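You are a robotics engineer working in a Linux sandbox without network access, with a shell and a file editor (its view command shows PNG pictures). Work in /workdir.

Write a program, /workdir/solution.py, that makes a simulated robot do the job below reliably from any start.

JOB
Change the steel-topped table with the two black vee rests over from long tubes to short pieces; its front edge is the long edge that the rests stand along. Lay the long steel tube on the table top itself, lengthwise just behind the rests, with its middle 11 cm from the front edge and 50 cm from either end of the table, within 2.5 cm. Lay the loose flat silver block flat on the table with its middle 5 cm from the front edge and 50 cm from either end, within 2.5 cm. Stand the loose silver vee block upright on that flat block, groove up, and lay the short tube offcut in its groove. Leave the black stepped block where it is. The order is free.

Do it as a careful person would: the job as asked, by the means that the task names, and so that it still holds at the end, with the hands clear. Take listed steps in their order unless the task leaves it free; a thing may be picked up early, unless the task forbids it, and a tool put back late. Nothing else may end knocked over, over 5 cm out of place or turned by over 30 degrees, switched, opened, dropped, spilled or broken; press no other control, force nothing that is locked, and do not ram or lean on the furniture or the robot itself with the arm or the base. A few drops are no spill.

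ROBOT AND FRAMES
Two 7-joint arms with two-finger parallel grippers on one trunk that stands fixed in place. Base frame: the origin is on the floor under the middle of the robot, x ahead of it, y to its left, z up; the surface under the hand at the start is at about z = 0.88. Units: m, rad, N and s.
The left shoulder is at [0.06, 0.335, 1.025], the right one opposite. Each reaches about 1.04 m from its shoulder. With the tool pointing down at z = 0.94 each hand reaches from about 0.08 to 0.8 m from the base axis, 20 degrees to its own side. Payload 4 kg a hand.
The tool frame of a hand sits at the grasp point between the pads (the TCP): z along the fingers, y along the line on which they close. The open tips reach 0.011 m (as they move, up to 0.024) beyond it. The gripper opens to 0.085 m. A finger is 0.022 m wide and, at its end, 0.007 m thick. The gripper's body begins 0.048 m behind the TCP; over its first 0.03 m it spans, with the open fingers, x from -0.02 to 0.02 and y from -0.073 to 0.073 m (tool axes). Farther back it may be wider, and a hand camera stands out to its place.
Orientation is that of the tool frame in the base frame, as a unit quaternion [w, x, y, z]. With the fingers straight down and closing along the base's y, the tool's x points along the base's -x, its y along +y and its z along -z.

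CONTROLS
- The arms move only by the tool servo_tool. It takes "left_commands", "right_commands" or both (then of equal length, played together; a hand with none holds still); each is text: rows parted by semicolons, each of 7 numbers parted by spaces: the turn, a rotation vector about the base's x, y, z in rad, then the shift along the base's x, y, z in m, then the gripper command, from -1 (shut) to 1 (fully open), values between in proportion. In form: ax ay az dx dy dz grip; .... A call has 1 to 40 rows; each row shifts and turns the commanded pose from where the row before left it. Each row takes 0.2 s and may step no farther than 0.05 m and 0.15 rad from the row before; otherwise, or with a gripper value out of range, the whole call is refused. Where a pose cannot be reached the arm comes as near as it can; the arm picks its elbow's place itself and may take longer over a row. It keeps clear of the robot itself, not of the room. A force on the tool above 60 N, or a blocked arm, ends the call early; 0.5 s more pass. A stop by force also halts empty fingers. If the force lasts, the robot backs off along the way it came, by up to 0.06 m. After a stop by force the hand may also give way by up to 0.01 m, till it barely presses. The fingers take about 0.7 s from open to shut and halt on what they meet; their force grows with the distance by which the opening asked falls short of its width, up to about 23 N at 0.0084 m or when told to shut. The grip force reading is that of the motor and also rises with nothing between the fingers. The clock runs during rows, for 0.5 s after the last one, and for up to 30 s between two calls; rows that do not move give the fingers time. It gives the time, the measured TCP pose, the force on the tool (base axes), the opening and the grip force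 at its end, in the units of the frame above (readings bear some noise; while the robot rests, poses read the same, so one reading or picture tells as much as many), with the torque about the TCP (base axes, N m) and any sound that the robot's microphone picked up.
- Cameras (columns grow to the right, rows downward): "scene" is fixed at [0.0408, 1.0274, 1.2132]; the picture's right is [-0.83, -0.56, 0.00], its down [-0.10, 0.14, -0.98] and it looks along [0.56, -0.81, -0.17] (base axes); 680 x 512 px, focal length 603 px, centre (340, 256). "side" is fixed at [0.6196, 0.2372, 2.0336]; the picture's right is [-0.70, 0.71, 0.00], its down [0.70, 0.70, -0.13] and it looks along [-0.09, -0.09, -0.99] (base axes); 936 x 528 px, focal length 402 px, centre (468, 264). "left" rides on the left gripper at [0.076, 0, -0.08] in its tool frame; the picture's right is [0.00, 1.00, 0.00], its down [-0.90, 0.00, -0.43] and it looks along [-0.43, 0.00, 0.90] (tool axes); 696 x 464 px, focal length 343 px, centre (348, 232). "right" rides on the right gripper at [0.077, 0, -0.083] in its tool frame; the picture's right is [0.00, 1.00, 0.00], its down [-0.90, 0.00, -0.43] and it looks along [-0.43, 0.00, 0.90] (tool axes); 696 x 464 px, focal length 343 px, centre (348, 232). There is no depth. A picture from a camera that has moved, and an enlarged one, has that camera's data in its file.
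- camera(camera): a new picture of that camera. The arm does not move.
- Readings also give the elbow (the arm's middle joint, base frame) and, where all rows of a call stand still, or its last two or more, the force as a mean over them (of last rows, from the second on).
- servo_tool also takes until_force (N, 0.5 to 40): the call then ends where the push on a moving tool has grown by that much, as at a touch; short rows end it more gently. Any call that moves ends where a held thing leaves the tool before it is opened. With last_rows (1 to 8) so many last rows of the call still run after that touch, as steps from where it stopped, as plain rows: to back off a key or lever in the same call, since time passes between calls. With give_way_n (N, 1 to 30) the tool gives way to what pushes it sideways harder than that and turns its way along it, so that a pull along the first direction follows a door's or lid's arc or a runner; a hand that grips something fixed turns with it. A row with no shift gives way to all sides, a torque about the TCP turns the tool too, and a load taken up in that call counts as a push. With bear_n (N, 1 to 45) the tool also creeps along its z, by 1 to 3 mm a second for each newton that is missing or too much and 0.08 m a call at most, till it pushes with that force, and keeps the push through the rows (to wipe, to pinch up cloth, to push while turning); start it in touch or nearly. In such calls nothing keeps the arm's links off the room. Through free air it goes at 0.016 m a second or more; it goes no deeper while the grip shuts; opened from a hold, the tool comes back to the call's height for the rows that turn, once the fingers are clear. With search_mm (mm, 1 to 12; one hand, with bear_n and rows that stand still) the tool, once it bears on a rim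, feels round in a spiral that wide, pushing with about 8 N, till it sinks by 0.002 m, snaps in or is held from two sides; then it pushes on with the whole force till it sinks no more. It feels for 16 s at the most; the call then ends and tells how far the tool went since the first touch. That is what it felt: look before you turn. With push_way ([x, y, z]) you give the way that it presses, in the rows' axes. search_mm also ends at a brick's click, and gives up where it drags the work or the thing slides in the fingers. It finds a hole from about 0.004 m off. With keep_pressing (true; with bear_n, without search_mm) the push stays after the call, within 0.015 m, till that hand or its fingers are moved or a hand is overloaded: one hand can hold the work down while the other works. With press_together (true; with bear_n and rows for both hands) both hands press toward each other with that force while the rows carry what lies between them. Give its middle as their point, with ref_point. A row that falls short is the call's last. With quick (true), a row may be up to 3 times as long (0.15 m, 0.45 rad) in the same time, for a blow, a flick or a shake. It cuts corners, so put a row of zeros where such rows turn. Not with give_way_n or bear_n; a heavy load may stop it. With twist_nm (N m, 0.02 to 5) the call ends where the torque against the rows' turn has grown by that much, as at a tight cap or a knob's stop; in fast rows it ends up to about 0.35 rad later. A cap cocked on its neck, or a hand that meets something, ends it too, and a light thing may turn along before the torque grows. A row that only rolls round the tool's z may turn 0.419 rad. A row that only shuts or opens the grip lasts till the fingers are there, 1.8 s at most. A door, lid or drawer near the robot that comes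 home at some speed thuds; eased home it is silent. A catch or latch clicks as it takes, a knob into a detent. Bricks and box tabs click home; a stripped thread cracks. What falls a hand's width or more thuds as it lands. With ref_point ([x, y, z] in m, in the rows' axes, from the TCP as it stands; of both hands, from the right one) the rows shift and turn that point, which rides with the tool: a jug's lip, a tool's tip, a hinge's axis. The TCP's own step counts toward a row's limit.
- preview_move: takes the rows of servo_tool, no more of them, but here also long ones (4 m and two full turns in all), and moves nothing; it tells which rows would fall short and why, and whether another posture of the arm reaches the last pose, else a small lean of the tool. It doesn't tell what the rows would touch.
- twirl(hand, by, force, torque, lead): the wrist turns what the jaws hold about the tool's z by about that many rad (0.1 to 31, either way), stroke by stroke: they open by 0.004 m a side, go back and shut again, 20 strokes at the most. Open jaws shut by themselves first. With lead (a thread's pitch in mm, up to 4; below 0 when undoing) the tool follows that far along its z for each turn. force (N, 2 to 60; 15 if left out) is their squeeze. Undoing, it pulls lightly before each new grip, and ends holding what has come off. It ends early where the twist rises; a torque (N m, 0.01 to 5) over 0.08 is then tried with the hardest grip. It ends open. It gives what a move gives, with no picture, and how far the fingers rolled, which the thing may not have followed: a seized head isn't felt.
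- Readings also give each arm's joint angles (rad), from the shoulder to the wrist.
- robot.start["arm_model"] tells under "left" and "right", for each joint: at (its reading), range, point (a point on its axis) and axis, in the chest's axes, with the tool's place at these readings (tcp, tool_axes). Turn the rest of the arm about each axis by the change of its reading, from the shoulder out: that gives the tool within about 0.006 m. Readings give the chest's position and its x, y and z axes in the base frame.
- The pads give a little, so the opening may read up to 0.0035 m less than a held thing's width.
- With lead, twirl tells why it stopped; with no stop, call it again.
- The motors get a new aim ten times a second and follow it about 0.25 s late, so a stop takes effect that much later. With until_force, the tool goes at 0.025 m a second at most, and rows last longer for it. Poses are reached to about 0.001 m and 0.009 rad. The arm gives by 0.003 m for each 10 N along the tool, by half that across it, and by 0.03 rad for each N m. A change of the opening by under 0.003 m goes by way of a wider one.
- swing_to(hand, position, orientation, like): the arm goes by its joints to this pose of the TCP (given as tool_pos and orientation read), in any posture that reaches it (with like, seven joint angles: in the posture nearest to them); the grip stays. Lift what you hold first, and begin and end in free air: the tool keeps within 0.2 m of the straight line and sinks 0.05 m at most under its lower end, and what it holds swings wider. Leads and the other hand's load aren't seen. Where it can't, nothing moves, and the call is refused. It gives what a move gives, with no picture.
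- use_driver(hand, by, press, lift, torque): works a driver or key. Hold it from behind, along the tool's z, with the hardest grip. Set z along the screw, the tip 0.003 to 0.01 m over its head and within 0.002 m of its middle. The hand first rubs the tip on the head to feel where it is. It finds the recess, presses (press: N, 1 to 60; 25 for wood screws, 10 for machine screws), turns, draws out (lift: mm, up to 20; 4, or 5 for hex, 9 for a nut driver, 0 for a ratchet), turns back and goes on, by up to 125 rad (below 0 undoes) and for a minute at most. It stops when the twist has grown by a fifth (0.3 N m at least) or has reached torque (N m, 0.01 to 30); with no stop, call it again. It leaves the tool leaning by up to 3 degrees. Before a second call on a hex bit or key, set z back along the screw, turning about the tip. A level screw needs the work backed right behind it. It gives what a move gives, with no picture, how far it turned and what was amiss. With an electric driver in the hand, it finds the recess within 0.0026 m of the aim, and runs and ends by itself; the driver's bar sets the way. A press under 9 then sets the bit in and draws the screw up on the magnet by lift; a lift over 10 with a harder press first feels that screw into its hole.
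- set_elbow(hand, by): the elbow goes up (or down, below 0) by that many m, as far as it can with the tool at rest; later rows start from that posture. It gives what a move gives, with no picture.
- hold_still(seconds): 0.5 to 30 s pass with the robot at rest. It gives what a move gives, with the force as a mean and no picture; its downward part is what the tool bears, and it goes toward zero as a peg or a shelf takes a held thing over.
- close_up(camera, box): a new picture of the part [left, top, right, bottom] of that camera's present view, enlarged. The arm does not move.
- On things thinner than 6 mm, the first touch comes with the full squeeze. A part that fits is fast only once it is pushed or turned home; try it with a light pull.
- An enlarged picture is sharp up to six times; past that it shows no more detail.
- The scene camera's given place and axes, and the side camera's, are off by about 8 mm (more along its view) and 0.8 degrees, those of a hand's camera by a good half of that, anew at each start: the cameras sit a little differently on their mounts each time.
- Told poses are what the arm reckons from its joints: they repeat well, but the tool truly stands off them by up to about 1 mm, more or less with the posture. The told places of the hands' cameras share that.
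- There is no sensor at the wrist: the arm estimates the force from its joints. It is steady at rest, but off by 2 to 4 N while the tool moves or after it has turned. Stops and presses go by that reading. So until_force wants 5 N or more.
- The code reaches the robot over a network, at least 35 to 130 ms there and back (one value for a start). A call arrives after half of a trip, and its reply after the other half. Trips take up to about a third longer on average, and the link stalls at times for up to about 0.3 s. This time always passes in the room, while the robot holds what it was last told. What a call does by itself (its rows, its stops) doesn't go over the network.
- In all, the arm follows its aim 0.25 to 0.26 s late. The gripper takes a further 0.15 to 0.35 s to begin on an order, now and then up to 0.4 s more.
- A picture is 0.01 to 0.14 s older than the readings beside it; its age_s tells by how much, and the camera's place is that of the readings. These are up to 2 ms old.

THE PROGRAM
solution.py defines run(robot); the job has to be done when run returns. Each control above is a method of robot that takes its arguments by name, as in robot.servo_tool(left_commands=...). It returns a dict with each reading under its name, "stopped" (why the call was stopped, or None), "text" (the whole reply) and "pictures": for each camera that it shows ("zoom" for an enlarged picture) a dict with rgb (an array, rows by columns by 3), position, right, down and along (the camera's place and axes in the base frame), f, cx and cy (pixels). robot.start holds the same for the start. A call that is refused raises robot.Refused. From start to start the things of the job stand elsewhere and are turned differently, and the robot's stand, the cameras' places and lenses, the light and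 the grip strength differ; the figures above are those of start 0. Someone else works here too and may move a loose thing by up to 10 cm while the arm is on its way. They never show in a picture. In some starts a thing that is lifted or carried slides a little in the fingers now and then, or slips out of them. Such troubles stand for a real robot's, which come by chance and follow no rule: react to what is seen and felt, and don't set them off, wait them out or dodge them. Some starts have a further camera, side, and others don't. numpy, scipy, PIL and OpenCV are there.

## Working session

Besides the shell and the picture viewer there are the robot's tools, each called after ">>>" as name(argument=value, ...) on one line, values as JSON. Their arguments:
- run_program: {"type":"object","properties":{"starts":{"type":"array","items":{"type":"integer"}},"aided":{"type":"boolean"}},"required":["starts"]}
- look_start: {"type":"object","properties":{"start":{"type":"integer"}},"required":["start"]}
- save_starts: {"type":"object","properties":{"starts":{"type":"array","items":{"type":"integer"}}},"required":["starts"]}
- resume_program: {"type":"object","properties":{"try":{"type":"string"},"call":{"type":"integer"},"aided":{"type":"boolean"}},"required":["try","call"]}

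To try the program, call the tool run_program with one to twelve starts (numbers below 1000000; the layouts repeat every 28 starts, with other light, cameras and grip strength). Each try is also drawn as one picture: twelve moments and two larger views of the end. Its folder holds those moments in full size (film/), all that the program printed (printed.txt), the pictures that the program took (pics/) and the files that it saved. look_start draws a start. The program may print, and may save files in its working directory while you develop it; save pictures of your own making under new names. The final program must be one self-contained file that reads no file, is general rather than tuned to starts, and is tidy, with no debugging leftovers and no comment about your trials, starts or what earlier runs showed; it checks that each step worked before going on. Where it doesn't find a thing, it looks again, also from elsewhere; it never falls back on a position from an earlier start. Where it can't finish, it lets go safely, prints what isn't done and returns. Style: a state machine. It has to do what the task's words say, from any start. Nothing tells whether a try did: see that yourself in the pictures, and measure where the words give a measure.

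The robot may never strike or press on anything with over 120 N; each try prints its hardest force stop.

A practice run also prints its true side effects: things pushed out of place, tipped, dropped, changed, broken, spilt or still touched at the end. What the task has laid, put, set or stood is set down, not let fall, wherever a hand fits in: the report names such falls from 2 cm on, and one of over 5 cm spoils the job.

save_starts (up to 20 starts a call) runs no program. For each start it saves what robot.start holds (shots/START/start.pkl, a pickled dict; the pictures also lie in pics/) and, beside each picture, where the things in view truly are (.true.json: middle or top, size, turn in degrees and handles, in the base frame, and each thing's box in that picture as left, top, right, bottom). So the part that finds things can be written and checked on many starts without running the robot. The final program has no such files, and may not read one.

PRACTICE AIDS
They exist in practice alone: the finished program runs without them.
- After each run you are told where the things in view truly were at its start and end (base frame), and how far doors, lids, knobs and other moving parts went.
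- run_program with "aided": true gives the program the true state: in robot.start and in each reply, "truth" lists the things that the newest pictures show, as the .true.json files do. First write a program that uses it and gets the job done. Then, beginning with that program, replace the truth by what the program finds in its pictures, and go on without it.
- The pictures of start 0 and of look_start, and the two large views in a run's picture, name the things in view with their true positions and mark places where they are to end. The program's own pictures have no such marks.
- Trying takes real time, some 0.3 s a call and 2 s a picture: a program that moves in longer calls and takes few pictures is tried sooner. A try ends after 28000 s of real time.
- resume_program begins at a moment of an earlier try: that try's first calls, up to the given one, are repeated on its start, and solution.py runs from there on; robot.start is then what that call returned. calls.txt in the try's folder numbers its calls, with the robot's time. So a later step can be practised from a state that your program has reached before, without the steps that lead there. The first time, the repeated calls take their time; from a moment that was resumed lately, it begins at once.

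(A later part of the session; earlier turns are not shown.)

>>> run_program(starts=[208,209,210,211,212,213,214,216,217,218])

```text
start 208: the program ran to its end; ended at 293 s after 198 calls; force stops 0; side effects: none; picture: runs/027_start208/film.png
truly, at the start (base frame, m): long tube middle [0.608, 0.17, 0.919], turned -135.0 degrees; transfer table top [0.615, 0.163, 0.88], turned -135.0 degrees; setup block middle [0.882, 0.436, 0.892], turned 131.0 degrees; vee block middle [0.303, -0.151, 0.902], turned 36.0 degrees; tube offcut middle [0.334, -0.051, 0.892], turned -135.0 degrees
truly, at the end (base frame, m): long tube middle [0.635, 0.144, 0.892], turned -135.0 degrees; transfer table top [0.615, 0.163, 0.88], turned -135.0 degrees; setup block middle [0.601, 0.176, 0.892], turned 45.0 degrees; vee block middle [0.602, 0.176, 0.927], turned 45.0 degrees; tube offcut middle [0.602, 0.176, 0.949], turned -135.0 degrees
Putting the flat block back to take it anew.
The table is changed over.

start 209: the program ran to its end; ended at 253 s after 178 calls; force stops 0; side effects: none; picture: runs/027_start209/film.png
truly, at the start (base frame, m): long tube middle [0.608, 0.24, 0.919], turned -135.0 degrees; transfer table top [0.615, 0.233, 0.88], turned -135.0 degrees; setup block middle [0.888, 0.498, 0.892], turned 12.0 degrees; vee block middle [0.286, -0.048, 0.902], turned 55.0 degrees; tube offcut middle [0.349, 0.011, 0.892], turned 127.0 degrees
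truly, at the end (base frame, m): long tube middle [0.635, 0.214, 0.892], turned -135.0 degrees; transfer table top [0.615, 0.233, 0.88], turned -135.0 degrees; setup block middle [0.595, 0.258, 0.892], turned 45.0 degrees; vee block middle [0.595, 0.256, 0.927], turned 135.0 degrees; tube offcut middle [0.594, 0.257, 0.949], turned 135.0 degrees
The table is changed over.

start 210: the program ran to its end; ended at 374 s after 230 calls; force stops 0; side effects: none; picture: runs/027_start210/film.png
truly, at the start (base frame, m): long tube middle [0.608, 0.17, 0.919], turned -135.0 degrees; transfer table top [0.615, 0.163, 0.88], turned -135.0 degrees; setup block middle [0.85, 0.453, 0.892], turned 30.0 degrees; vee block middle [0.306, -0.146, 0.902], turned 31.0 degrees; tube offcut middle [0.375, -0.078, 0.892], turned 134.0 degrees
truly, at the end (base frame, m): long tube middle [0.635, 0.143, 0.892], turned -135.0 degrees; transfer table top [0.615, 0.163, 0.88], turned -135.0 degrees; setup block middle [0.593, 0.185, 0.892], turned 45.0 degrees; vee block middle [0.594, 0.184, 0.927], turned 135.0 degrees; tube offcut middle [0.594, 0.184, 0.949], turned 135.0 degrees
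Putting the vee block back to take it anew.
The vee block is not in the fingers; it will be taken anew.
The table is changed over.

start 211: the program ran to its end; ended at 256 s after 178 calls; force stops 0; side effects: none; picture: runs/027_start211/film.png
truly, at the start (base frame, m): long tube middle [0.608, 0.17, 0.919], turned -135.0 degrees; transfer table top [0.615, 0.163, 0.88], turned -135.0 degrees; setup block middle [0.875, 0.45, 0.892], turned -129.0 degrees; vee block middle [0.272, -0.117, 0.902], turned -38.0 degrees; tube offcut middle [0.379, -0.103, 0.892], turned 177.0 degrees
truly, at the end (base frame, m): long tube middle [0.635, 0.143, 0.892], turned -135.0 degrees; transfer table top [0.615, 0.163, 0.88], turned -135.0 degrees; setup block middle [0.593, 0.186, 0.892], turned -135.0 degrees; vee block middle [0.594, 0.185, 0.927], turned -45.0 degrees; tube offcut middle [0.594, 0.185, 0.949], turned -45.0 degrees
The table is changed over.

start 212: the program ran to its end; ended at 259 s after 174 calls; force stops 0; side effects: none; picture: runs/027_start212/film.png
truly, at the start (base frame, m): long tube middle [0.608, 0.17, 0.919], turned -135.0 degrees; transfer table top [0.615, 0.163, 0.88], turned -135.0 degrees; setup block middle [0.902, 0.428, 0.892], turned -86.0 degrees; vee block middle [0.281, -0.124, 0.902], turned -102.0 degrees; tube offcut middle [0.334, -0.051, 0.892], turned -135.0 degrees
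truly, at the end (base frame, m): long tube middle [0.635, 0.143, 0.892], turned -135.0 degrees; setup block middle [0.601, 0.177, 0.892], turned -135.0 degrees; vee block middle [0.601, 0.176, 0.927], turned -45.0 degrees; tube offcut middle [0.601, 0.176, 0.949], turned -45.0 degrees; step block middle [0.926, 0.502, 0.905], turned -45.0 degrees
The table is changed over.

start 213: the program ran to its end; ended at 266 s after 181 calls; force stops 0; side effects: none; picture: runs/027_start213/film.png
truly, at the start (base frame, m): long tube middle [0.608, 0.24, 0.919], turned -135.0 degrees; transfer table top [0.615, 0.233, 0.88], turned -135.0 degrees; setup block middle [0.87, 0.502, 0.892], turned -45.0 degrees; vee block middle [0.263, -0.054, 0.902], turned 65.0 degrees; tube offcut middle [0.369, -0.024, 0.892], turned 143.0 degrees
truly, at the end (base frame, m): long tube middle [0.636, 0.215, 0.892], turned -135.0 degrees; transfer table top [0.615, 0.233, 0.88], turned -135.0 degrees; setup block middle [0.602, 0.248, 0.892], turned -135.0 degrees; vee block middle [0.603, 0.248, 0.927], turned 135.0 degrees; tube offcut middle [0.603, 0.248, 0.949], turned 135.0 degrees
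The table is changed over.

start 214: the program ran to its end; ended at 304 s after 214 calls; force stops 0; side effects: none; picture: runs/027_start214/film.png
truly, at the start (base frame, m): long tube middle [0.608, 0.24, 0.919], turned -135.0 degrees; transfer table top [0.615, 0.233, 0.88], turned -135.0 degrees; setup block middle [0.863, 0.522, 0.892], turned 139.0 degrees; vee block middle [0.274, -0.059, 0.902], turned -47.0 degrees; tube offcut middle [0.334, 0.02, 0.892], turned -135.0 degrees
truly, at the end (base frame, m): long tube middle [0.634, 0.214, 0.892], turned -135.0 degrees; transfer table top [0.615, 0.233, 0.88], turned -135.0 degrees; setup block middle [0.601, 0.247, 0.892], turned 45.0 degrees; vee block middle [0.603, 0.246, 0.927], turned -45.0 degrees; tube offcut middle [0.603, 0.246, 0.949], turned -45.0 degrees
Putting the flat block back to take it anew.
The table is changed over.

start 216: the program ran to its end; ended at 258 s after 175 calls; force stops 0; side effects: none; picture: runs/027_start216/film.png
truly, at the start (base frame, m): long tube middle [0.608, 0.24, 0.919], turned -135.0 degrees; transfer table top [0.615, 0.233, 0.88], turned -135.0 degrees; setup block middle [0.87, 0.531, 0.892], turned -13.0 degrees; vee block middle [0.296, -0.062, 0.902], turned 100.0 degrees; tube offcut middle [0.362, -0.016, 0.892], turned 158.0 degrees
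truly, at the end (base frame, m): long tube middle [0.635, 0.214, 0.892], turned -135.0 degrees; transfer table top [0.615, 0.233, 0.88], turned -135.0 degrees; setup block middle [0.593, 0.257, 0.892], turned 45.0 degrees; vee block middle [0.594, 0.255, 0.927], turned 135.0 degrees; tube offcut middle [0.594, 0.255, 0.949], turned 135.0 degrees; step block middle [0.926, 0.573, 0.905], turned -45.0 degrees
The table is changed over.

start 217: the program ran to its end; ended at 271 s after 184 calls; force stops 0; side effects: none; picture: runs/027_start217/film.png
truly, at the start (base frame, m): long tube middle [0.608, 0.17, 0.919], turned -135.0 degrees; transfer table top [0.615, 0.163, 0.88], turned -135.0 degrees; setup block middle [0.87, 0.432, 0.892], turned -45.0 degrees; vee block middle [0.38, -0.105, 0.902], turned 53.0 degrees; tube offcut middle [0.257, -0.141, 0.892], turned 85.0 degrees
truly, at the end (base frame, m): long tube middle [0.634, 0.143, 0.892], turned -135.0 degrees; transfer table top [0.615, 0.163, 0.88], turned -135.0 degrees; setup block middle [0.601, 0.177, 0.892], turned -135.0 degrees; vee block middle [0.6, 0.176, 0.927], turned -45.0 degrees; tube offcut middle [0.601, 0.176, 0.949], turned 135.0 degrees
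The table is changed over.

start 218: the program ran to its end; ended at 269 s after 183 calls; force stops 0; side effects: none; picture: runs/027_start218/film.png
truly, at the start (base frame, m): long tube middle [0.608, 0.17, 0.919], turned -135.0 degrees; transfer table top [0.615, 0.163, 0.88], turned -135.0 degrees; setup block middle [0.864, 0.409, 0.892], turned -45.0 degrees; vee block middle [0.274, -0.114, 0.902], turned 35.0 degrees; tube offcut middle [0.361, -0.142, 0.892], turned 120.0 degrees
truly, at the end (base frame, m): long tube middle [0.635, 0.144, 0.892], turned -135.0 degrees; transfer table top [0.615, 0.163, 0.88], turned -135.0 degrees; setup block middle [0.603, 0.177, 0.892], turned -135.0 degrees; vee block middle [0.602, 0.176, 0.927], turned 135.0 degrees; tube offcut middle [0.601, 0.177, 0.949], turned 135.0 degrees
The table is changed over.
```

```bash
cd /workdir && cat > m27.py <<'E'
import numpy as np
D={208:(.163,(.635,.144),(.601,.176),(.602,.176),(.602,.176)),209:(.233,(.635,.214),(.595,.258),(.595,.256),(.594,.257)),
210:(.163,(.635,.143),(.593,.185),(.594,.184),(.594,.184)),211:(.163,(.635,.143),(.593,.186),(.594,.185),(.594,.185)),
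212:(.163,(.635,.143),(.601,.177),(.601,.176),(.601,.176)),213:(.233,(.636,.215),(.602,.248),(.603,.248),(.603,.248)),
214:(.233,(.634,.214),(.601,.247),(.603,.246),(.603,.246)),216:(.233,(.635,.214),(.593,.257),(.594,.255),(.594,.255)),
217:(.163,(.634,.143),(.601,.177),(.6,.176),(.601,.176)),218:(.163,(.635,.144),(.603,.177),(.602,.176),(.601,.177))}
a=np.array([1,1])/2**.5;b=np.array([1,-1])/2**.5
for s,(y,*P) in D.items():
    g=np.array([.601,y+.0145])   # marked goal of the flat block: 5 cm from the edge, mid table
    print(s,[ (round(100*(np.array(p)-g)@a,1), round(5+100*(np.array(p)-g)@b,1)) for p in P])
E
python m27.py; grep -n "FLAT_GOAL\|FLAT_DEPTH\|0\.012\|not in the fingers" solution.py | head -20; cat mont.py; ls runs/027_start210/pics | grep png | tr '\n' ' '; awk '{printf "%s:%s:%s ", $1,$2,$4}' runs/027_start210/calls.txt | fold -w 200
```

```text
208 [(np.float64(0.0), np.float64(9.8)), (np.float64(-0.1), np.float64(5.1)), (np.float64(-0.0), np.float64(5.2)), (np.float64(-0.0), np.float64(5.2))]
209 [(np.float64(0.0), np.float64(9.8)), (np.float64(0.3), np.float64(3.8)), (np.float64(0.2), np.float64(4.0)), (np.float64(0.2), np.float64(3.8))]
210 [(np.float64(-0.0), np.float64(9.8)), (np.float64(-0.0), np.float64(3.9)), (np.float64(-0.0), np.float64(4.0)), (np.float64(-0.0), np.float64(4.0))]
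211 [(np.float64(-0.0), np.float64(9.8)), (np.float64(0.0), np.float64(3.8)), (np.float64(0.0), np.float64(4.0)), (np.float64(0.0), np.float64(4.0))]
212 [(np.float64(-0.0), np.float64(9.8)), (np.float64(-0.0), np.float64(5.0)), (np.float64(-0.1), np.float64(5.1)), (np.float64(-0.1), np.float64(5.1))]
213 [(np.float64(0.2), np.float64(9.8)), (np.float64(0.1), np.float64(5.0)), (np.float64(0.2), np.float64(5.1)), (np.float64(0.2), np.float64(5.1))]
214 [(np.float64(-0.0), np.float64(9.7)), (np.float64(-0.0), np.float64(5.0)), (np.float64(0.0), np.float64(5.2)), (np.float64(0.0), np.float64(5.2))]
216 [(np.float64(0.0), np.float64(9.8)), (np.float64(0.1), np.float64(3.8)), (np.float64(0.0), np.float64(4.0)), (np.float64(0.0), np.float64(4.0))]
217 [(np.float64(-0.1), np.float64(9.8)), (np.float64(-0.0), np.float64(5.0)), (np.float64(-0.2), np.float64(5.0)), (np.float64(-0.1), np.float64(5.1))]
218 [(np.float64(0.0), np.float64(9.8)), (np.float64(0.1), np.float64(5.2)), (np.float64(-0.0), np.float64(5.2)), (np.float64(-0.0), np.float64(5.0))]
229:    + [sample for box in RESTS + PLATES for sample in box_edges(box, 0.012)
253:             (0.011, inner, inner + 0.012, tip - 0.036, tip - 0.007),
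324:TUBE_RADIUS = 0.0125
336:    x, y, z = half = np.array([0.0375, 0.025, 0.0125])
352:    x, y, z = half = np.array([0.0125, 0.03, 0.025])
353:    steps = [(y - 0.012 * i, y - 0.012 * (i + 1), z - 0.01 * i) for i in range(5)]
605:            (0.02, 0.02, 0.003, 0.05), (0.012, 0.008, 0.006, 0.004, 0.003),
1107:        corner = PAD_HALF_WIDTH * abs(x[2]) + (width / 2 + 0.012) * abs(y[2])
1281:        gap = min([0.012] + [solid.distance(load - height * Z) for solid in self.around.loose])
1287:                + 6 * (0.012 - gap) + 8 * max(0.015 - room, 0))
1314:        lanes = np.arange(self.BEST_LANE - 0.024, max(self.depth(start), 0.09), 0.012)
1401:MAX_SLIDE = 0.012
1521:                    for y, yaw in lattice((0, 0.004, 0.009, 0.012), (0, 90, 180, 270))
1960:            self.lower(place.shifted(0.012 * Z), 20)
1963:        if not seated and arm.pose.p[2] > place.p[2] + 0.012 and self.holds():
1989:            print(f"The {plan.part.name} is not in the fingers; it will be taken anew.")
import sys,cv2,numpy as np
def mont(files,out,cols=3,w=600):
    ims=[]
    for f in files:
        im=cv2.imread(f) if isinstance(f,str) else f
        h=int(w*2/3)
        s=min(w/im.shape[1],h/im.shape[0]); im=cv2.resize(im,None,fx=s,fy=s,interpolation=cv2.INTER_AREA)
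        c=np.zeros((h,w,3),np.uint8); c[:im.shape[0],:im.shape[1]]=im[:h,:w]
        if isinstance(f,str): cv2.putText(c,f[-40:],(5,15),0,0.5,(0,255,255),1)
        ims.append(c)
    while len(ims)%cols: ims.append(np.zeros_like(ims[0]))
    cv2.imwrite(out,np.vstack([np.hstack(ims[i:i+cols]) for i in range(0,len(ims),cols)]))
if __name__=='__main__':
    mont(sys.argv[4:],sys.argv[1],int(sys.argv[2]),int(sys.argv[3]))
000_left.png 000_right.png 000_scene.png 000_side.png 006_left.png 009_left.png 013_left.png 016_left.png 020_left.png 023_left.png 027_left.png 030_left.png 037_left.png 057_left.png 060_left.png 064_left.png 067_left.png 071_left.png 077_left.png 083_left.png 085_left.png 088_left.png 090_left.png 092_left.png 094_left.png 097_left.png 099_left.png 106_left.png 111_left.png 114_left.png 120_left.png 126_left.png 128_left.png 130_left.png 133_left.png 139_left.png 143_left.png 146_left.png 152_left.png 158_left.png 164_left.png 167_left.png 170_left.png 173_left.png 177_left.png 183_left.png 189_left.png 191_left.png 193_left.png 195_left.png 197_left.png 199_left.png 201_left.png 203_left.png 206_left.png 208_left.png 210_left.png 212_left.png 219_left.png 222_left.png 225_left.png 231_left.png 236_left.png 238_left.png 240_left.png 242_left.png 245_left.png 247_left.png 249_left.png 254_left.png 258_left.png 262_left.png 265_left.png 1:3.3:servo_tool 2:7.8:swing_to 3:16.7:swing_to 4:16.8:camera 5:17.4:preview_move 6:21.0:servo_tool 7:21.1:camera 8:21.6:preview_move 9:23.8:servo_tool 10:23.9:camera 11:24.4:preview_move 12:27.0:serv
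o_tool 13:27.2:camera 14:27.7:preview_move 15:33.3:servo_tool 16:33.4:camera 17:33.9:preview_move 18:36.1:servo_tool 19:36.2:camera 20:36.7:preview_move 21:39.3:servo_tool 22:39.5:camera 23:39.9:previ
ew_move 24:42.8:servo_tool 25:42.9:camera 26:54.6:preview_move 27:54.8:preview_move 28:56.2:servo_tool 29:59.6:servo_tool 30:59.8:camera 31:61.1:servo_tool 32:65.9:servo_tool 33:67.6:servo_tool 34:69.
2:servo_tool 35:71.3:servo_tool 36:73.1:servo_tool 37:75.0:servo_tool 38:77.0:servo_tool 39:78.6:servo_tool 40:81.0:servo_tool 41:83.0:servo_tool 42:83.3:preview_move 43:87.5:servo_tool 44:89.1:servo_
tool 45:89.2:camera 46:89.8:preview_move 47:92.6:servo_tool 48:92.7:camera 49:93.2:preview_move 50:97.2:servo_tool 51:97.4:camera 52:98.8:preview_move 53:101.2:servo_tool 54:101.4:camera 55:101.8:prev
iew_move 56:104.2:servo_tool 57:104.4:camera 58:107.0:preview_move 59:107.2:preview_move 60:108.7:servo_tool 61:111.1:servo_tool 62:111.2:camera 63:112.6:servo_tool 64:118.0:servo_tool 65:119.8:servo_
tool 66:121.4:servo_tool 67:121.5:camera 68:123.5:servo_tool 69:123.7:camera 70:125.7:servo_tool 71:125.8:camera 72:127.8:servo_tool 73:127.9:camera 74:129.7:servo_tool 75:129.9:camera 76:131.7:servo_
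tool 77:131.8:camera 78:133.7:servo_tool 79:133.8:camera 80:135.2:servo_tool 81:135.4:camera 82:136.8:servo_tool 83:139.2:servo_tool 84:141.1:servo_tool 85:142.3:servo_tool 86:144.5:servo_tool 87:144.
7:camera 88:146.9:set_elbow 89:147.2:preview_move 90:152.8:servo_tool 91:152.9:camera 92:153.4:preview_move 93:155.6:servo_tool 94:155.8:camera 95:164.0:preview_move 96:164.2:preview_move 97:165.4:ser
vo_tool 98:168.4:servo_tool 99:168.5:camera 100:169.9:servo_tool 101:175.7:servo_tool 102:177.7:servo_tool 103:179.3:servo_tool 104:179.4:camera 105:181.2:servo_tool 106:181.4:camera 107:183.2:servo_t
ool 108:183.3:camera 109:186.0:servo_tool 110:186.1:camera 111:187.6:servo_tool 112:190.2:servo_tool 113:192.1:servo_tool 114:193.3:servo_tool 115:195.5:servo_tool 116:195.6:camera 117:196.3:preview_m
ove 118:199.2:servo_tool 119:199.4:camera 120:199.8:preview_move 121:202.1:servo_tool 122:202.2:camera 123:211.2:preview_move 124:211.4:preview_move 125:212.7:servo_tool 126:215.7:servo_tool 127:215.8
:camera 128:217.2:servo_tool 129:223.1:servo_tool 130:225.0:servo_tool 131:226.6:servo_tool 132:226.8:camera 133:229.3:servo_tool 134:231.6:servo_tool 135:231.8:preview_move 136:235.5:servo_tool 137:2
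35.6:camera 138:236.1:preview_move 139:238.3:servo_tool 140:238.4:camera 141:238.9:preview_move 142:241.6:servo_tool 143:241.7:camera 144:242.2:preview_move 145:244.8:servo_tool 146:245.0:camera 147:2
45.4:preview_move 148:247.9:servo_tool 149:248.0:camera 150:268.4:preview_move 151:268.6:preview_move 152:269.8:servo_tool 153:274.1:servo_tool 154:274.2:camera 155:275.6:servo_tool 156:280.7:servo_to
ol 157:282.4:servo_tool 158:284.0:servo_tool 159:284.1:camera 160:285.9:servo_tool 161:286.1:camera 162:287.9:servo_tool 163:288.0:camera 164:289.9:servo_tool 165:290.0:camera 166:291.8:servo_tool 167
:291.9:camera 168:293.7:servo_tool 169:293.9:camera 170:295.6:servo_tool 171:295.8:camera 172:297.6:servo_tool 173:297.8:camera 174:299.6:servo_tool 175:299.7:camera 176:301.6:servo_tool 177:301.7:cam
era 178:303.5:servo_tool 179:303.6:camera 180:305.4:servo_tool 181:305.6:camera 182:307.0:servo_tool 183:309.4:servo_tool 184:311.4:servo_tool 185:313.5:servo_tool 186:315.5:servo_tool 187:315.6:camer
a 188:316.2:preview_move 189:320.3:servo_tool 190:320.4:camera 191:320.9:preview_move 192:323.1:servo_tool 193:323.3:camera 194:326.4:preview_move 195:326.6:preview_move 196:327.8:servo_tool 197:332.5
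:servo_tool 198:332.6:camera 199:334.0:servo_tool 200:338.8:servo_tool 201:340.8:servo_tool 202:342.4:servo_tool 203:342.5:camera 204:344.3:servo_tool 205:344.4:camera 206:346.2:servo_tool 207:346.4:c
amera 208:348.2:servo_tool 209:348.3:camera 210:350.1:servo_tool 211:350.2:camera 212:352.1:servo_tool 213:352.2:camera 214:353.6:servo_tool 215:353.7:camera 216:355.1:servo_tool 217:357.7:servo_tool 
218:359.1:servo_tool 219:361.2:servo_tool 220:361.3:camera 221:363.2:set_elbow 222:363.5:preview_move 223:367.3:servo_tool 224:367.4:camera 225:367.9:preview_move 226:370.1:servo_tool 227:370.3:camera
 228:370.7:preview_move 229:373.4:servo_tool 230:373.5:camera 
```

View /workdir/runs/027_start210/film.png

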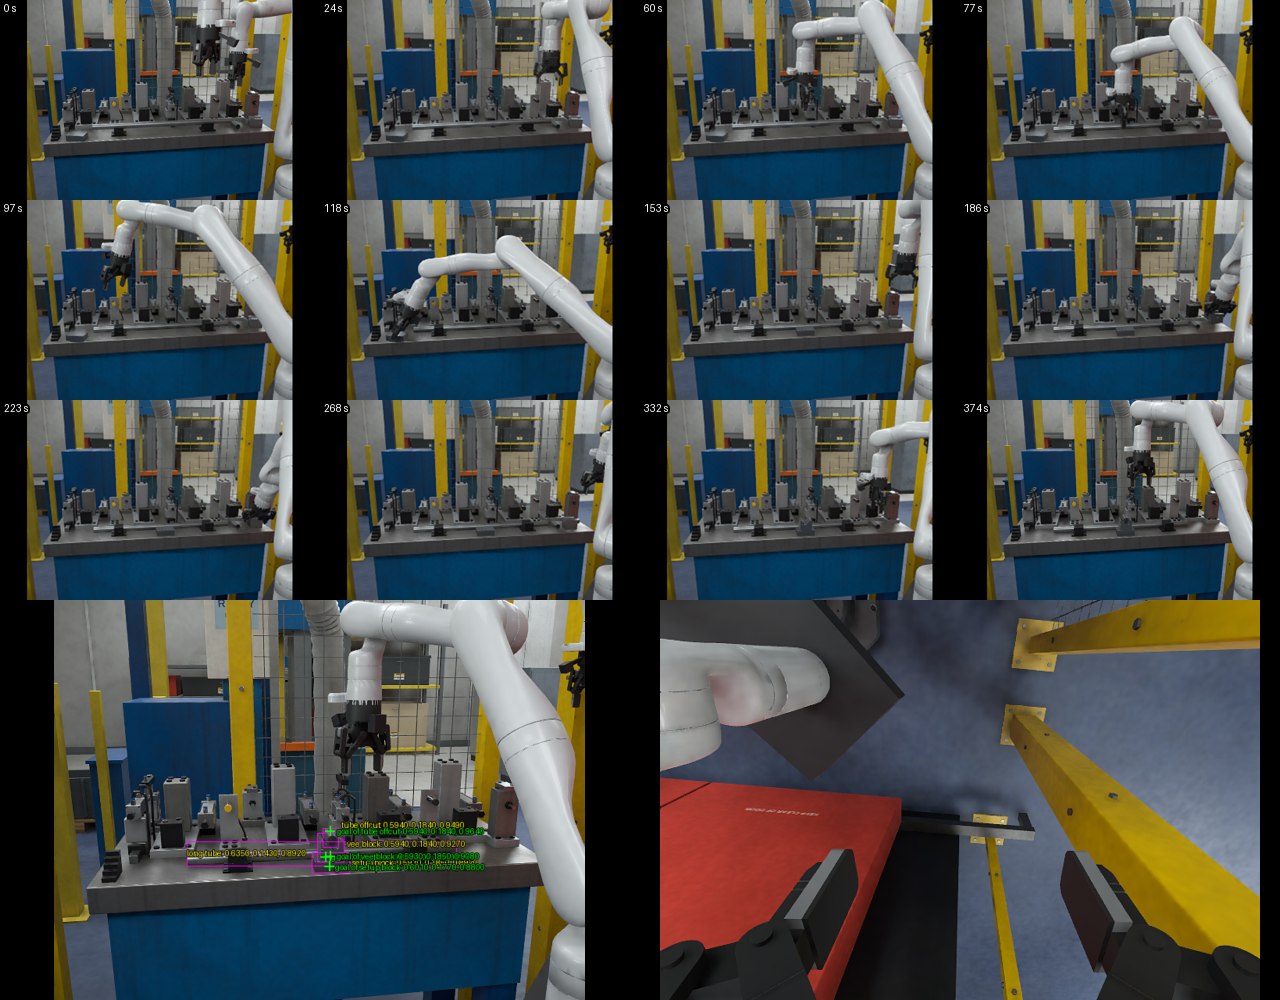

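```bash
cd /workdir && P=runs/027_start210/pics; python mont.py v/m210.png 3 520 $P/120_left.png $P/126_left.png $P/128_left.png $P/130_left.png $P/133_left.png $P/139_left.png $P/152_left.png $P/158_left.png $P/164_left.png; P=runs/026_start202/pics; python mont.py v/m202.png 3 520 $P/122_left.png $P/128_left.png $P/130_left.png $P/132_left.png $P/135_left.png $P/140_left.png $P/144_left.png $P/153_left.png $P/159_left.png; for s in 208 214; do ls runs/027_start$s/pics | grep left.png | sed -n 10,30p | tr '\n' ' '; echo; done; sed -n 1850,2034p solution.py
```

```text
036_left.png 056_left.png 059_left.png 063_left.png 067_left.png 070_left.png 075_left.png 083_left.png 085_left.png 087_left.png 093_left.png 098_left.png 101_left.png 106_left.png 113_left.png 115_left.png 117_left.png 120_left.png 122_left.png 124_left.png 126_left.png 
036_left.png 056_left.png 059_left.png 063_left.png 067_left.png 070_left.png 075_left.png 082_left.png 085_left.png 087_left.png 089_left.png 092_left.png 099_left.png 103_left.png 107_left.png 113_left.png 119_left.png 121_left.png 123_left.png 125_left.png 128_left.png 
                self.grasp_counts[part] += 1
                self.just_found.clear()
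                if self.lower(tool.shifted(-GROOVE_DEPTH * Z), 8):
                    arm.follow([arm.pose] * 4 + [arm.pose.shifted(shift)], speed=0.015,
                               bear_n=15, push_way=[0, 0, -1])
                    self.remember(part, pose.shifted(shift))
                arm.follow([hover(arm.pose)], speed=0.1)
                return State.CHECK
        raise Stuck(f"the hand finds no way to bring the {part.name} to its place")

    def grip(self):
        """Go down around the part and close; the opening must then be the part's width."""
        arm, plan = self.arm, self.plan
        self.grasp_counts[plan.part] += 1
        self.just_found.clear()
        pick = plan.start @ plan.grasp.hold
        arm.follow([hover(pick)])
        self.lower(pick, 12)
        if length(arm.pose.p - pick.p) > 0.004:
            self.barred.append(pick)
            return State.RELEASE
        arm.set_fingers(0)
        return State.LIFT if self.holds() else State.RELEASE

    def lift(self):
        """Raise the part, drawing it nearer first where the outstretched arm is too weak."""
        arm, plan = self.arm, self.plan
        del self.poses[plan.part]
        self.dropped.add(plan.part)  # unless it is still held when the fingers open
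        foot = arm.pose.shifted(plan.pull + 0.002 * Z)
        if plan.pull.any():
            arm.follow([foot], speed=0.05)
        top = at_height(foot, plan.way[0].p[2])
        arm.follow([top], speed=0.08)
        if not self.holds():
            return State.RELEASE
        if length(top.p - arm.pose.p) > 0.007:
            arm.shoulder_torque -= 0.7
            return State.PUT_BACK
        return State.CARRY if plan.part is TUBE else State.WATCH

    def watch(self):
        """Take the part anew if it has slid far in the fingers with most of the way ahead."""
        plan, attempt = self.plan, self.grasp_counts[self.part]
        if self.measure_hold(self.arm.look()):
            anew = (plan.slide > MAX_SLIDE and plan.reached < 0.4 * len(plan.way)
                    and not self.parking and attempt < MAX_GRASPS - 2)
        else:
            anew = plan.reached == 0 and attempt == 1
        return State.PUT_BACK if anew else State.CARRY

    def carry(self):
        """Take the part along the next leg of its way."""
        arm, plan = self.arm, self.plan
        leg = plan.raised_way[plan.reached + 1:][:LEG_STEPS]
        self.likely_at[plan.part] = arm.pose.p
        stopped = arm.follow(leg, speed=0.13 if plan.part is TUBE else 0.2)
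        plan.reached += len(leg)
        if not self.holds():
            return State.RELEASE
        if stopped:
            return State.PUT_BACK
        return State.WATCH if plan.reached + 1 < len(plan.way) else State.AIM

    def put_back(self):
        """Return the part the way it came, to take it anew."""
        arm, plan = self.arm, self.plan
        if plan.returning:
            raise Stuck(f"the {plan.part.name} cannot be put back")
        print(f"Putting the {plan.part.name} back to take it anew.")
        plan.returning = True
        nearest = np.argmin([plan.part.apart(pose, arm.pose) for pose in plan.way])
        stopped = arm.follow(plan.raised_way[nearest::-1]) if nearest else None
        plan.goal, self.parking = plan.start.shifted(plan.pull), True
        if not self.holds():
            return State.RELEASE
        if stopped:
            raise Stuck("the way is blocked")
        return State.AIM

    def aim(self):
        """See how the part sits in the fingers now, and that its support is still there."""
        arm, plan, part = self.arm, self.plan, self.part
        self.place = planned = plan.goal @ plan.grasp.hold
        if part is TUBE:
            return State.SET_DOWN
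        view = arm.look()
        self.measure_hold(view)
        self.support_seen = False
        for support in self.under(part)[-1:]:
            solids = self.obstacles(support) + [part.solid(arm.pose @ plan.hold.inv())]
            below = refine_part(support, [view], self.poses[support], solids, ends_hidden=True)
            if below.seen > 0.45 and below.quality < DOUBTFUL and self.grasp_counts[part] < 4:
                return self.distrust_supports()
            self.support_seen = below.seen > 0.45 and below.quality > CERTAIN
        self.place = level = plan.goal @ plan.hold
        for share in (1, 0.75, 0.5, 0.25, 0):  # what is left of a pivot goes as the part is seated
            place = Pose(arm.between(planned, level, [share])[0].R, level.p)
            lift = release_lift(place, plan.grasp, self.surroundings(part))
            if lift is not None and arm.reaches(place, 0.003):
                self.place = place.shifted(lift * Z)
                break
        arm.follow([at_height(self.place, max(arm.pose.p[2], self.place.p[2] + 0.01))], speed=0.08)
        return State.SET_DOWN if self.holds() else State.RELEASE

    def set_down(self):
        """Lower the part until its seat takes its weight."""
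        arm, part, place = self.arm, self.part, self.place
        if part is TUBE and not self.parking and arm.pose.p[2] > place.p[2] + 0.022:
            self.lower(place.shifted(0.022 * Z + 0.003 * self.table.R[:, 1]), 20)
            self.lower(place.shifted(0.012 * Z), 20)
        force, free = 25 if part is TUBE else 12, arm.force
        seated = self.lower(place.shifted(-0.002 * Z), force)
        if not seated and arm.pose.p[2] > place.p[2] + 0.012 and self.holds():
            return State.PUT_BACK  # the arm falls short of the place
        # The offcut is too light to be felt, so sight stands in for touch.
        seated |= self.support_seen if part is OFFCUT else (arm.force - free)[2] > part.weight
        if not seated and self.holds():
            height = (self.plan.goal.p - self.table.p)[2] - part.drop(self.plan.goal.R)
            deepest = place.shifted(-(0.008 + height * self.parking) * Z)
            if not self.lower(deepest, 6, speed=0.006) and self.holds() and self.under(part):
                return self.distrust_supports()
            if part is OFFCUT:
                arm.follow([arm.pose.shifted(0.002 * Z)])
        return State.RELEASE

    def distrust_supports(self):
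        """Forget where the parts under the held one are, so that they are looked for again."""
        for support in self.under(self.part):
            del self.poses[support]
        return State.PUT_BACK

    def release(self):
        """Open just enough, and back out along the fingers."""
        arm, plan = self.arm, self.plan
        if self.holds():
            self.remember(plan.part, plan.goal)
            self.dropped.discard(plan.part)
        else:
            print(f"The {plan.part.name} is not in the fingers; it will be taken anew.")
        if arm.asked_opening == 0 and arm.opening > 0.005:
            arm.set_fingers(min(arm.opening + 0.007, FULL_OPENING))
        above = hover(arm.pose)
        if arm.follow([above], speed=0.1) and plan.part in self.dropped:
            arm.follow([above], speed=0.1)  # the robot may stop for a loss only now
        return State.CHECK

    def check(self):
        """See where the part has ended up."""
        part = self.part
        expected = self.poses.get(part)
        if expected and part is TUBE:
            self.locate(TUBE, self.views_along_tube(1), None, may_have_fallen=False)
        elif expected:
            views = [self.arm.look()]
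            sighting = self.confirm(part, views, expected)
            if sighting.quality < CERTAIN:
                sighting = self.confirm(part, views + self.views_of(expected.p, 2), expected)
            self.accept(part, sighting)
        self.straighten_arm()
        return State.CHOOSE

    def inspect(self):
        """Measure the finished set-up once more from a distance."""
        self.all_there(ORDER, self.views_of(self.poses[FLAT].p, 3))
        return State.WITHDRAW if all(map(self.is_placed, ORDER)) else State.CHOOSE

    def withdraw(self):
        """Set down whatever is still held, and leave the hand clear of everything."""
        arm = self.arm
        if self.table is None:
            return State.END
        if arm.asked_opening == 0 and arm.opening > 0.005:
            self.lower(at_height(arm.pose, self.table.p[2] + 0.015), 12)
            arm.set_fingers(min(arm.opening + 0.007, FULL_OPENING))
        if arm.asked_opening < FULL_OPENING or arm.pose.p[2] < self.table.p[2] + 0.08:
            arm.follow([hover(arm.pose)], speed=0.1)
        if arm.pose.p[2] < self.table.p[2] + 0.17:
            any(map(self.travel, itertools.islice(
                viewpoints(arm, self.table((0, REST_Y, 0.03)), self.solids()), 4)))
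        return State.END


def run(robot):
    Changeover(robot).run()
```

View /workdir/v/m210.png

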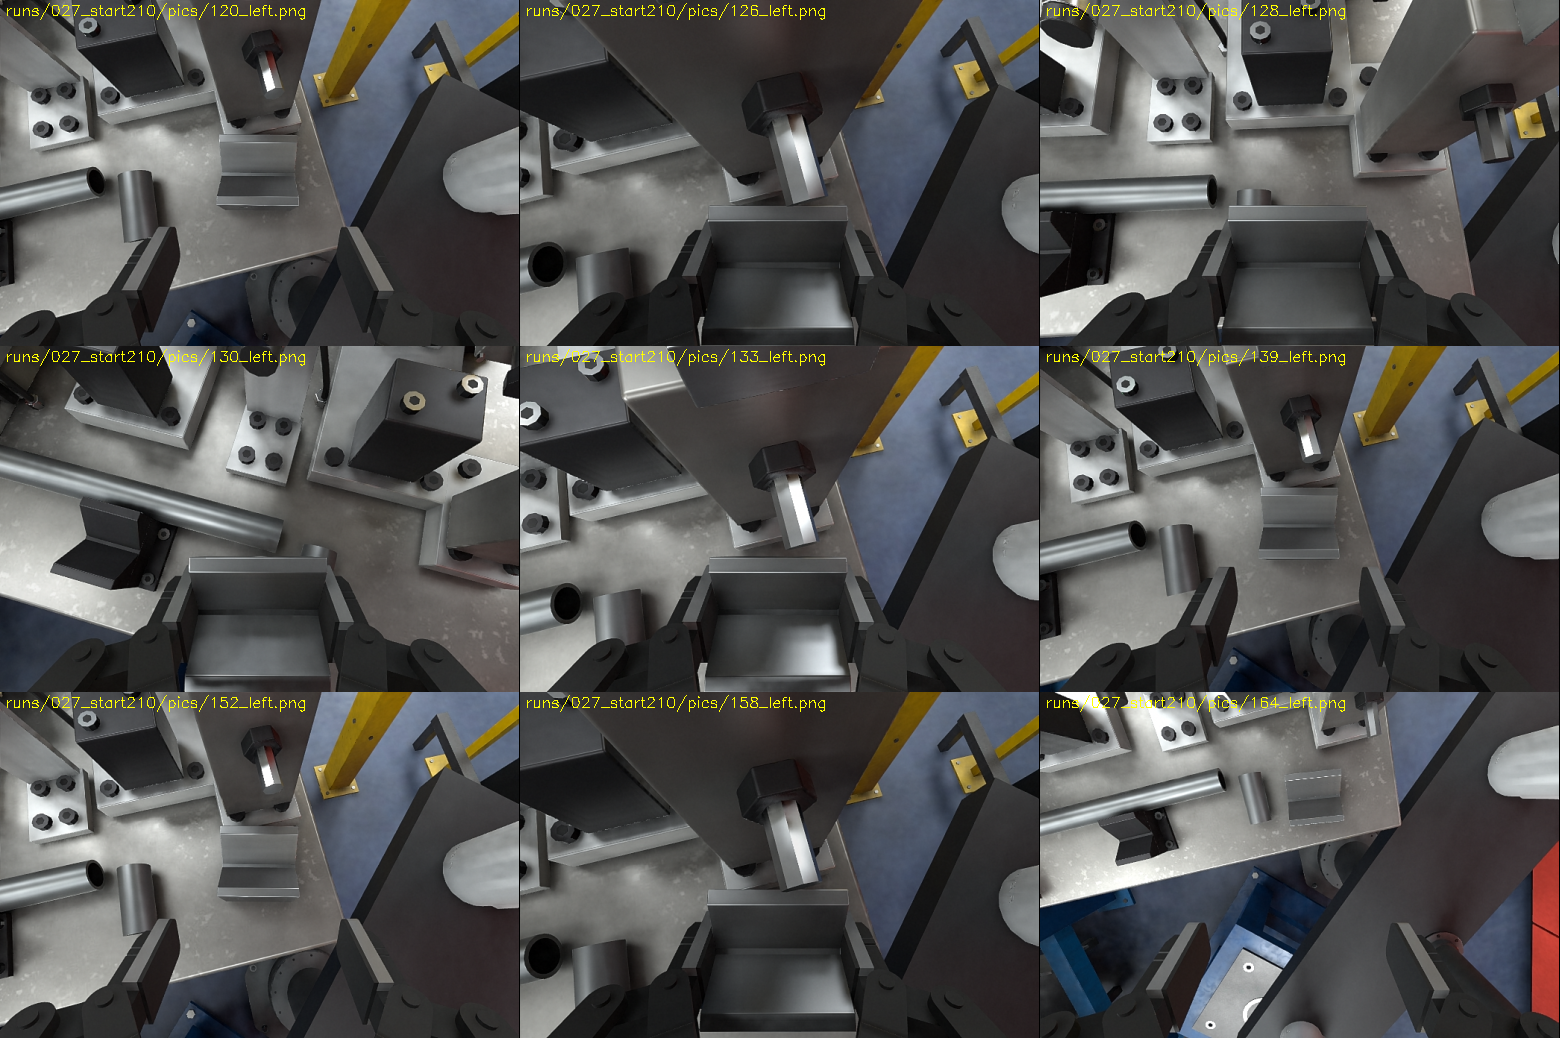

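View /workdir/v/m202.png

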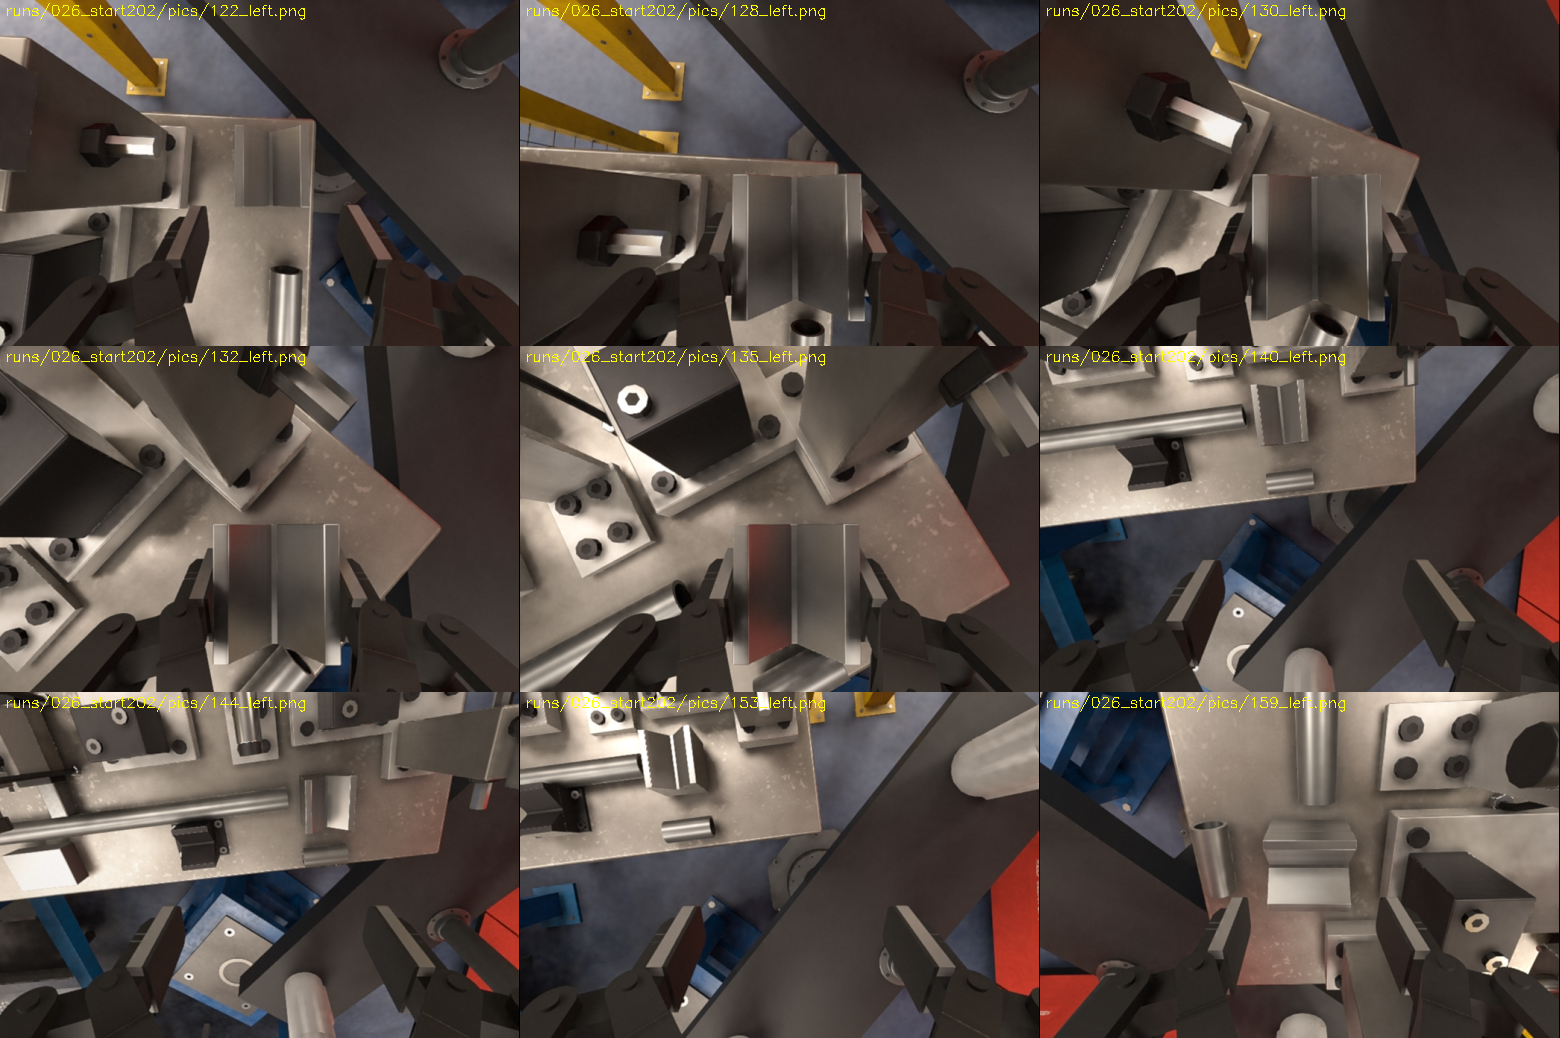

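```bash
cd /workdir && A=runs/027_start208/pics; B=runs/027_start214/pics; python mont.py v/m208.png 3 520 $A/083_left.png $A/085_left.png $A/087_left.png $B/082_left.png $B/087_left.png $B/089_left.png; md5sum solution.py; python -c "import ast;ast.parse(open('solution.py').read());print('ok')"; grep -n "open(\|pickle\|imwrite\|imread\|truth\|np.load\|np.save" solution.py; grep -n "print(" solution.py; sed -n 1,30p solution.py
```

```text
6974516947755650979f1705e65fab17  solution.py
ok
1463:                print(f"Stopped in {state.name}: {reason}")
1466:        print("Not in place: " + ", ".join(left) if left else "The table is changed over.")
1919:        print(f"Putting the {plan.part.name} back to take it anew.")
1989:            print(f"The {plan.part.name} is not in the fingers; it will be taken anew.")
"""Change the fixture table over from long tubes to short pieces.

One arm does the work and sees with its hand camera. The table and the parts are found by
matching their outlines to the edges in several pictures; grasps and paths are checked against a
box model of the hand and the table. `Changeover` at the end of the file is the state machine.
"""
import itertools
from collections import Counter
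from dataclasses import dataclass
from enum import Enum, auto
from functools import cached_property, lru_cache

import cv2
import numpy as np
from scipy.spatial.transform import Rotation

X, Y, Z = np.eye(3)
DEG = np.pi / 180


# ---------------------------------------------------------------------------- geometry

def turn(vector):
    return Rotation.from_rotvec(vector).as_matrix()


def turn_between(start, end):
    return Rotation.from_matrix(end @ start.T).as_rotvec()
```

View /workdir/v/m208.png

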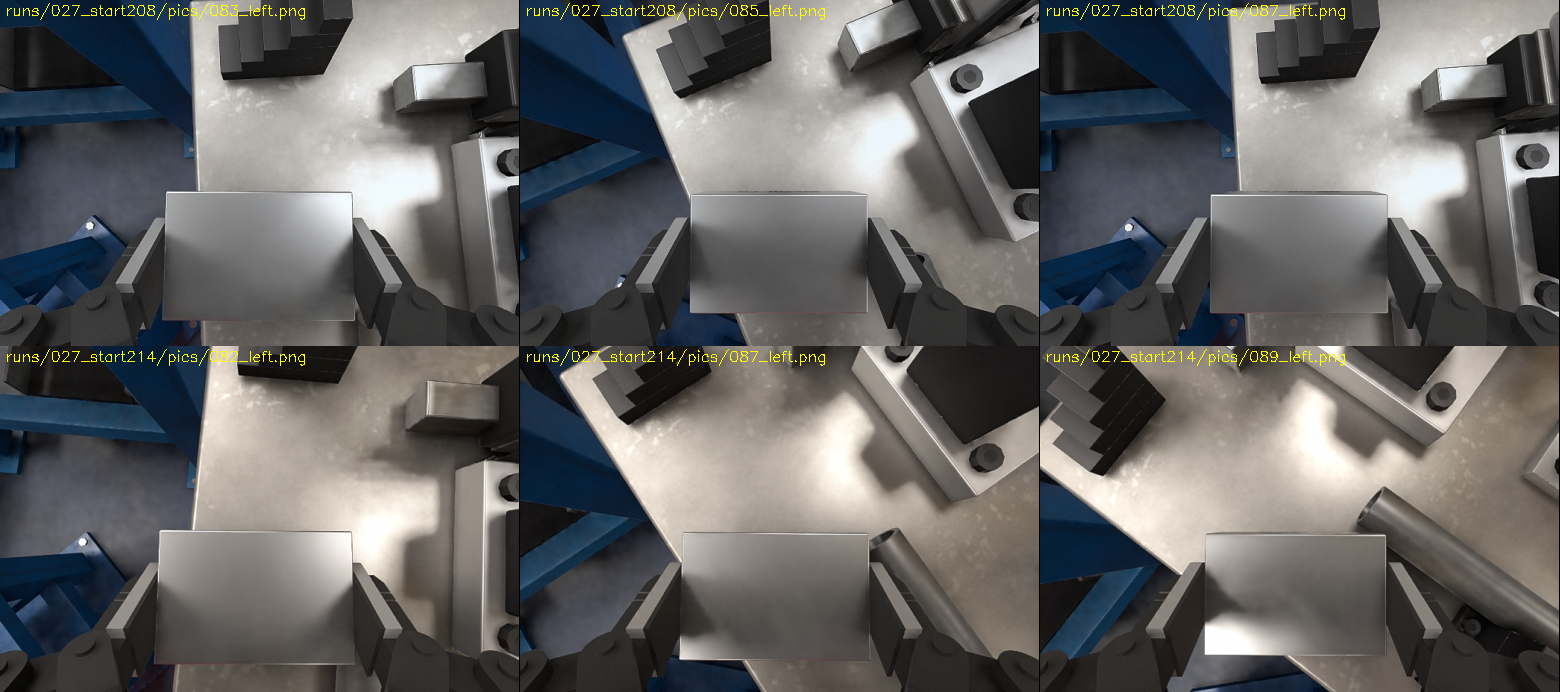

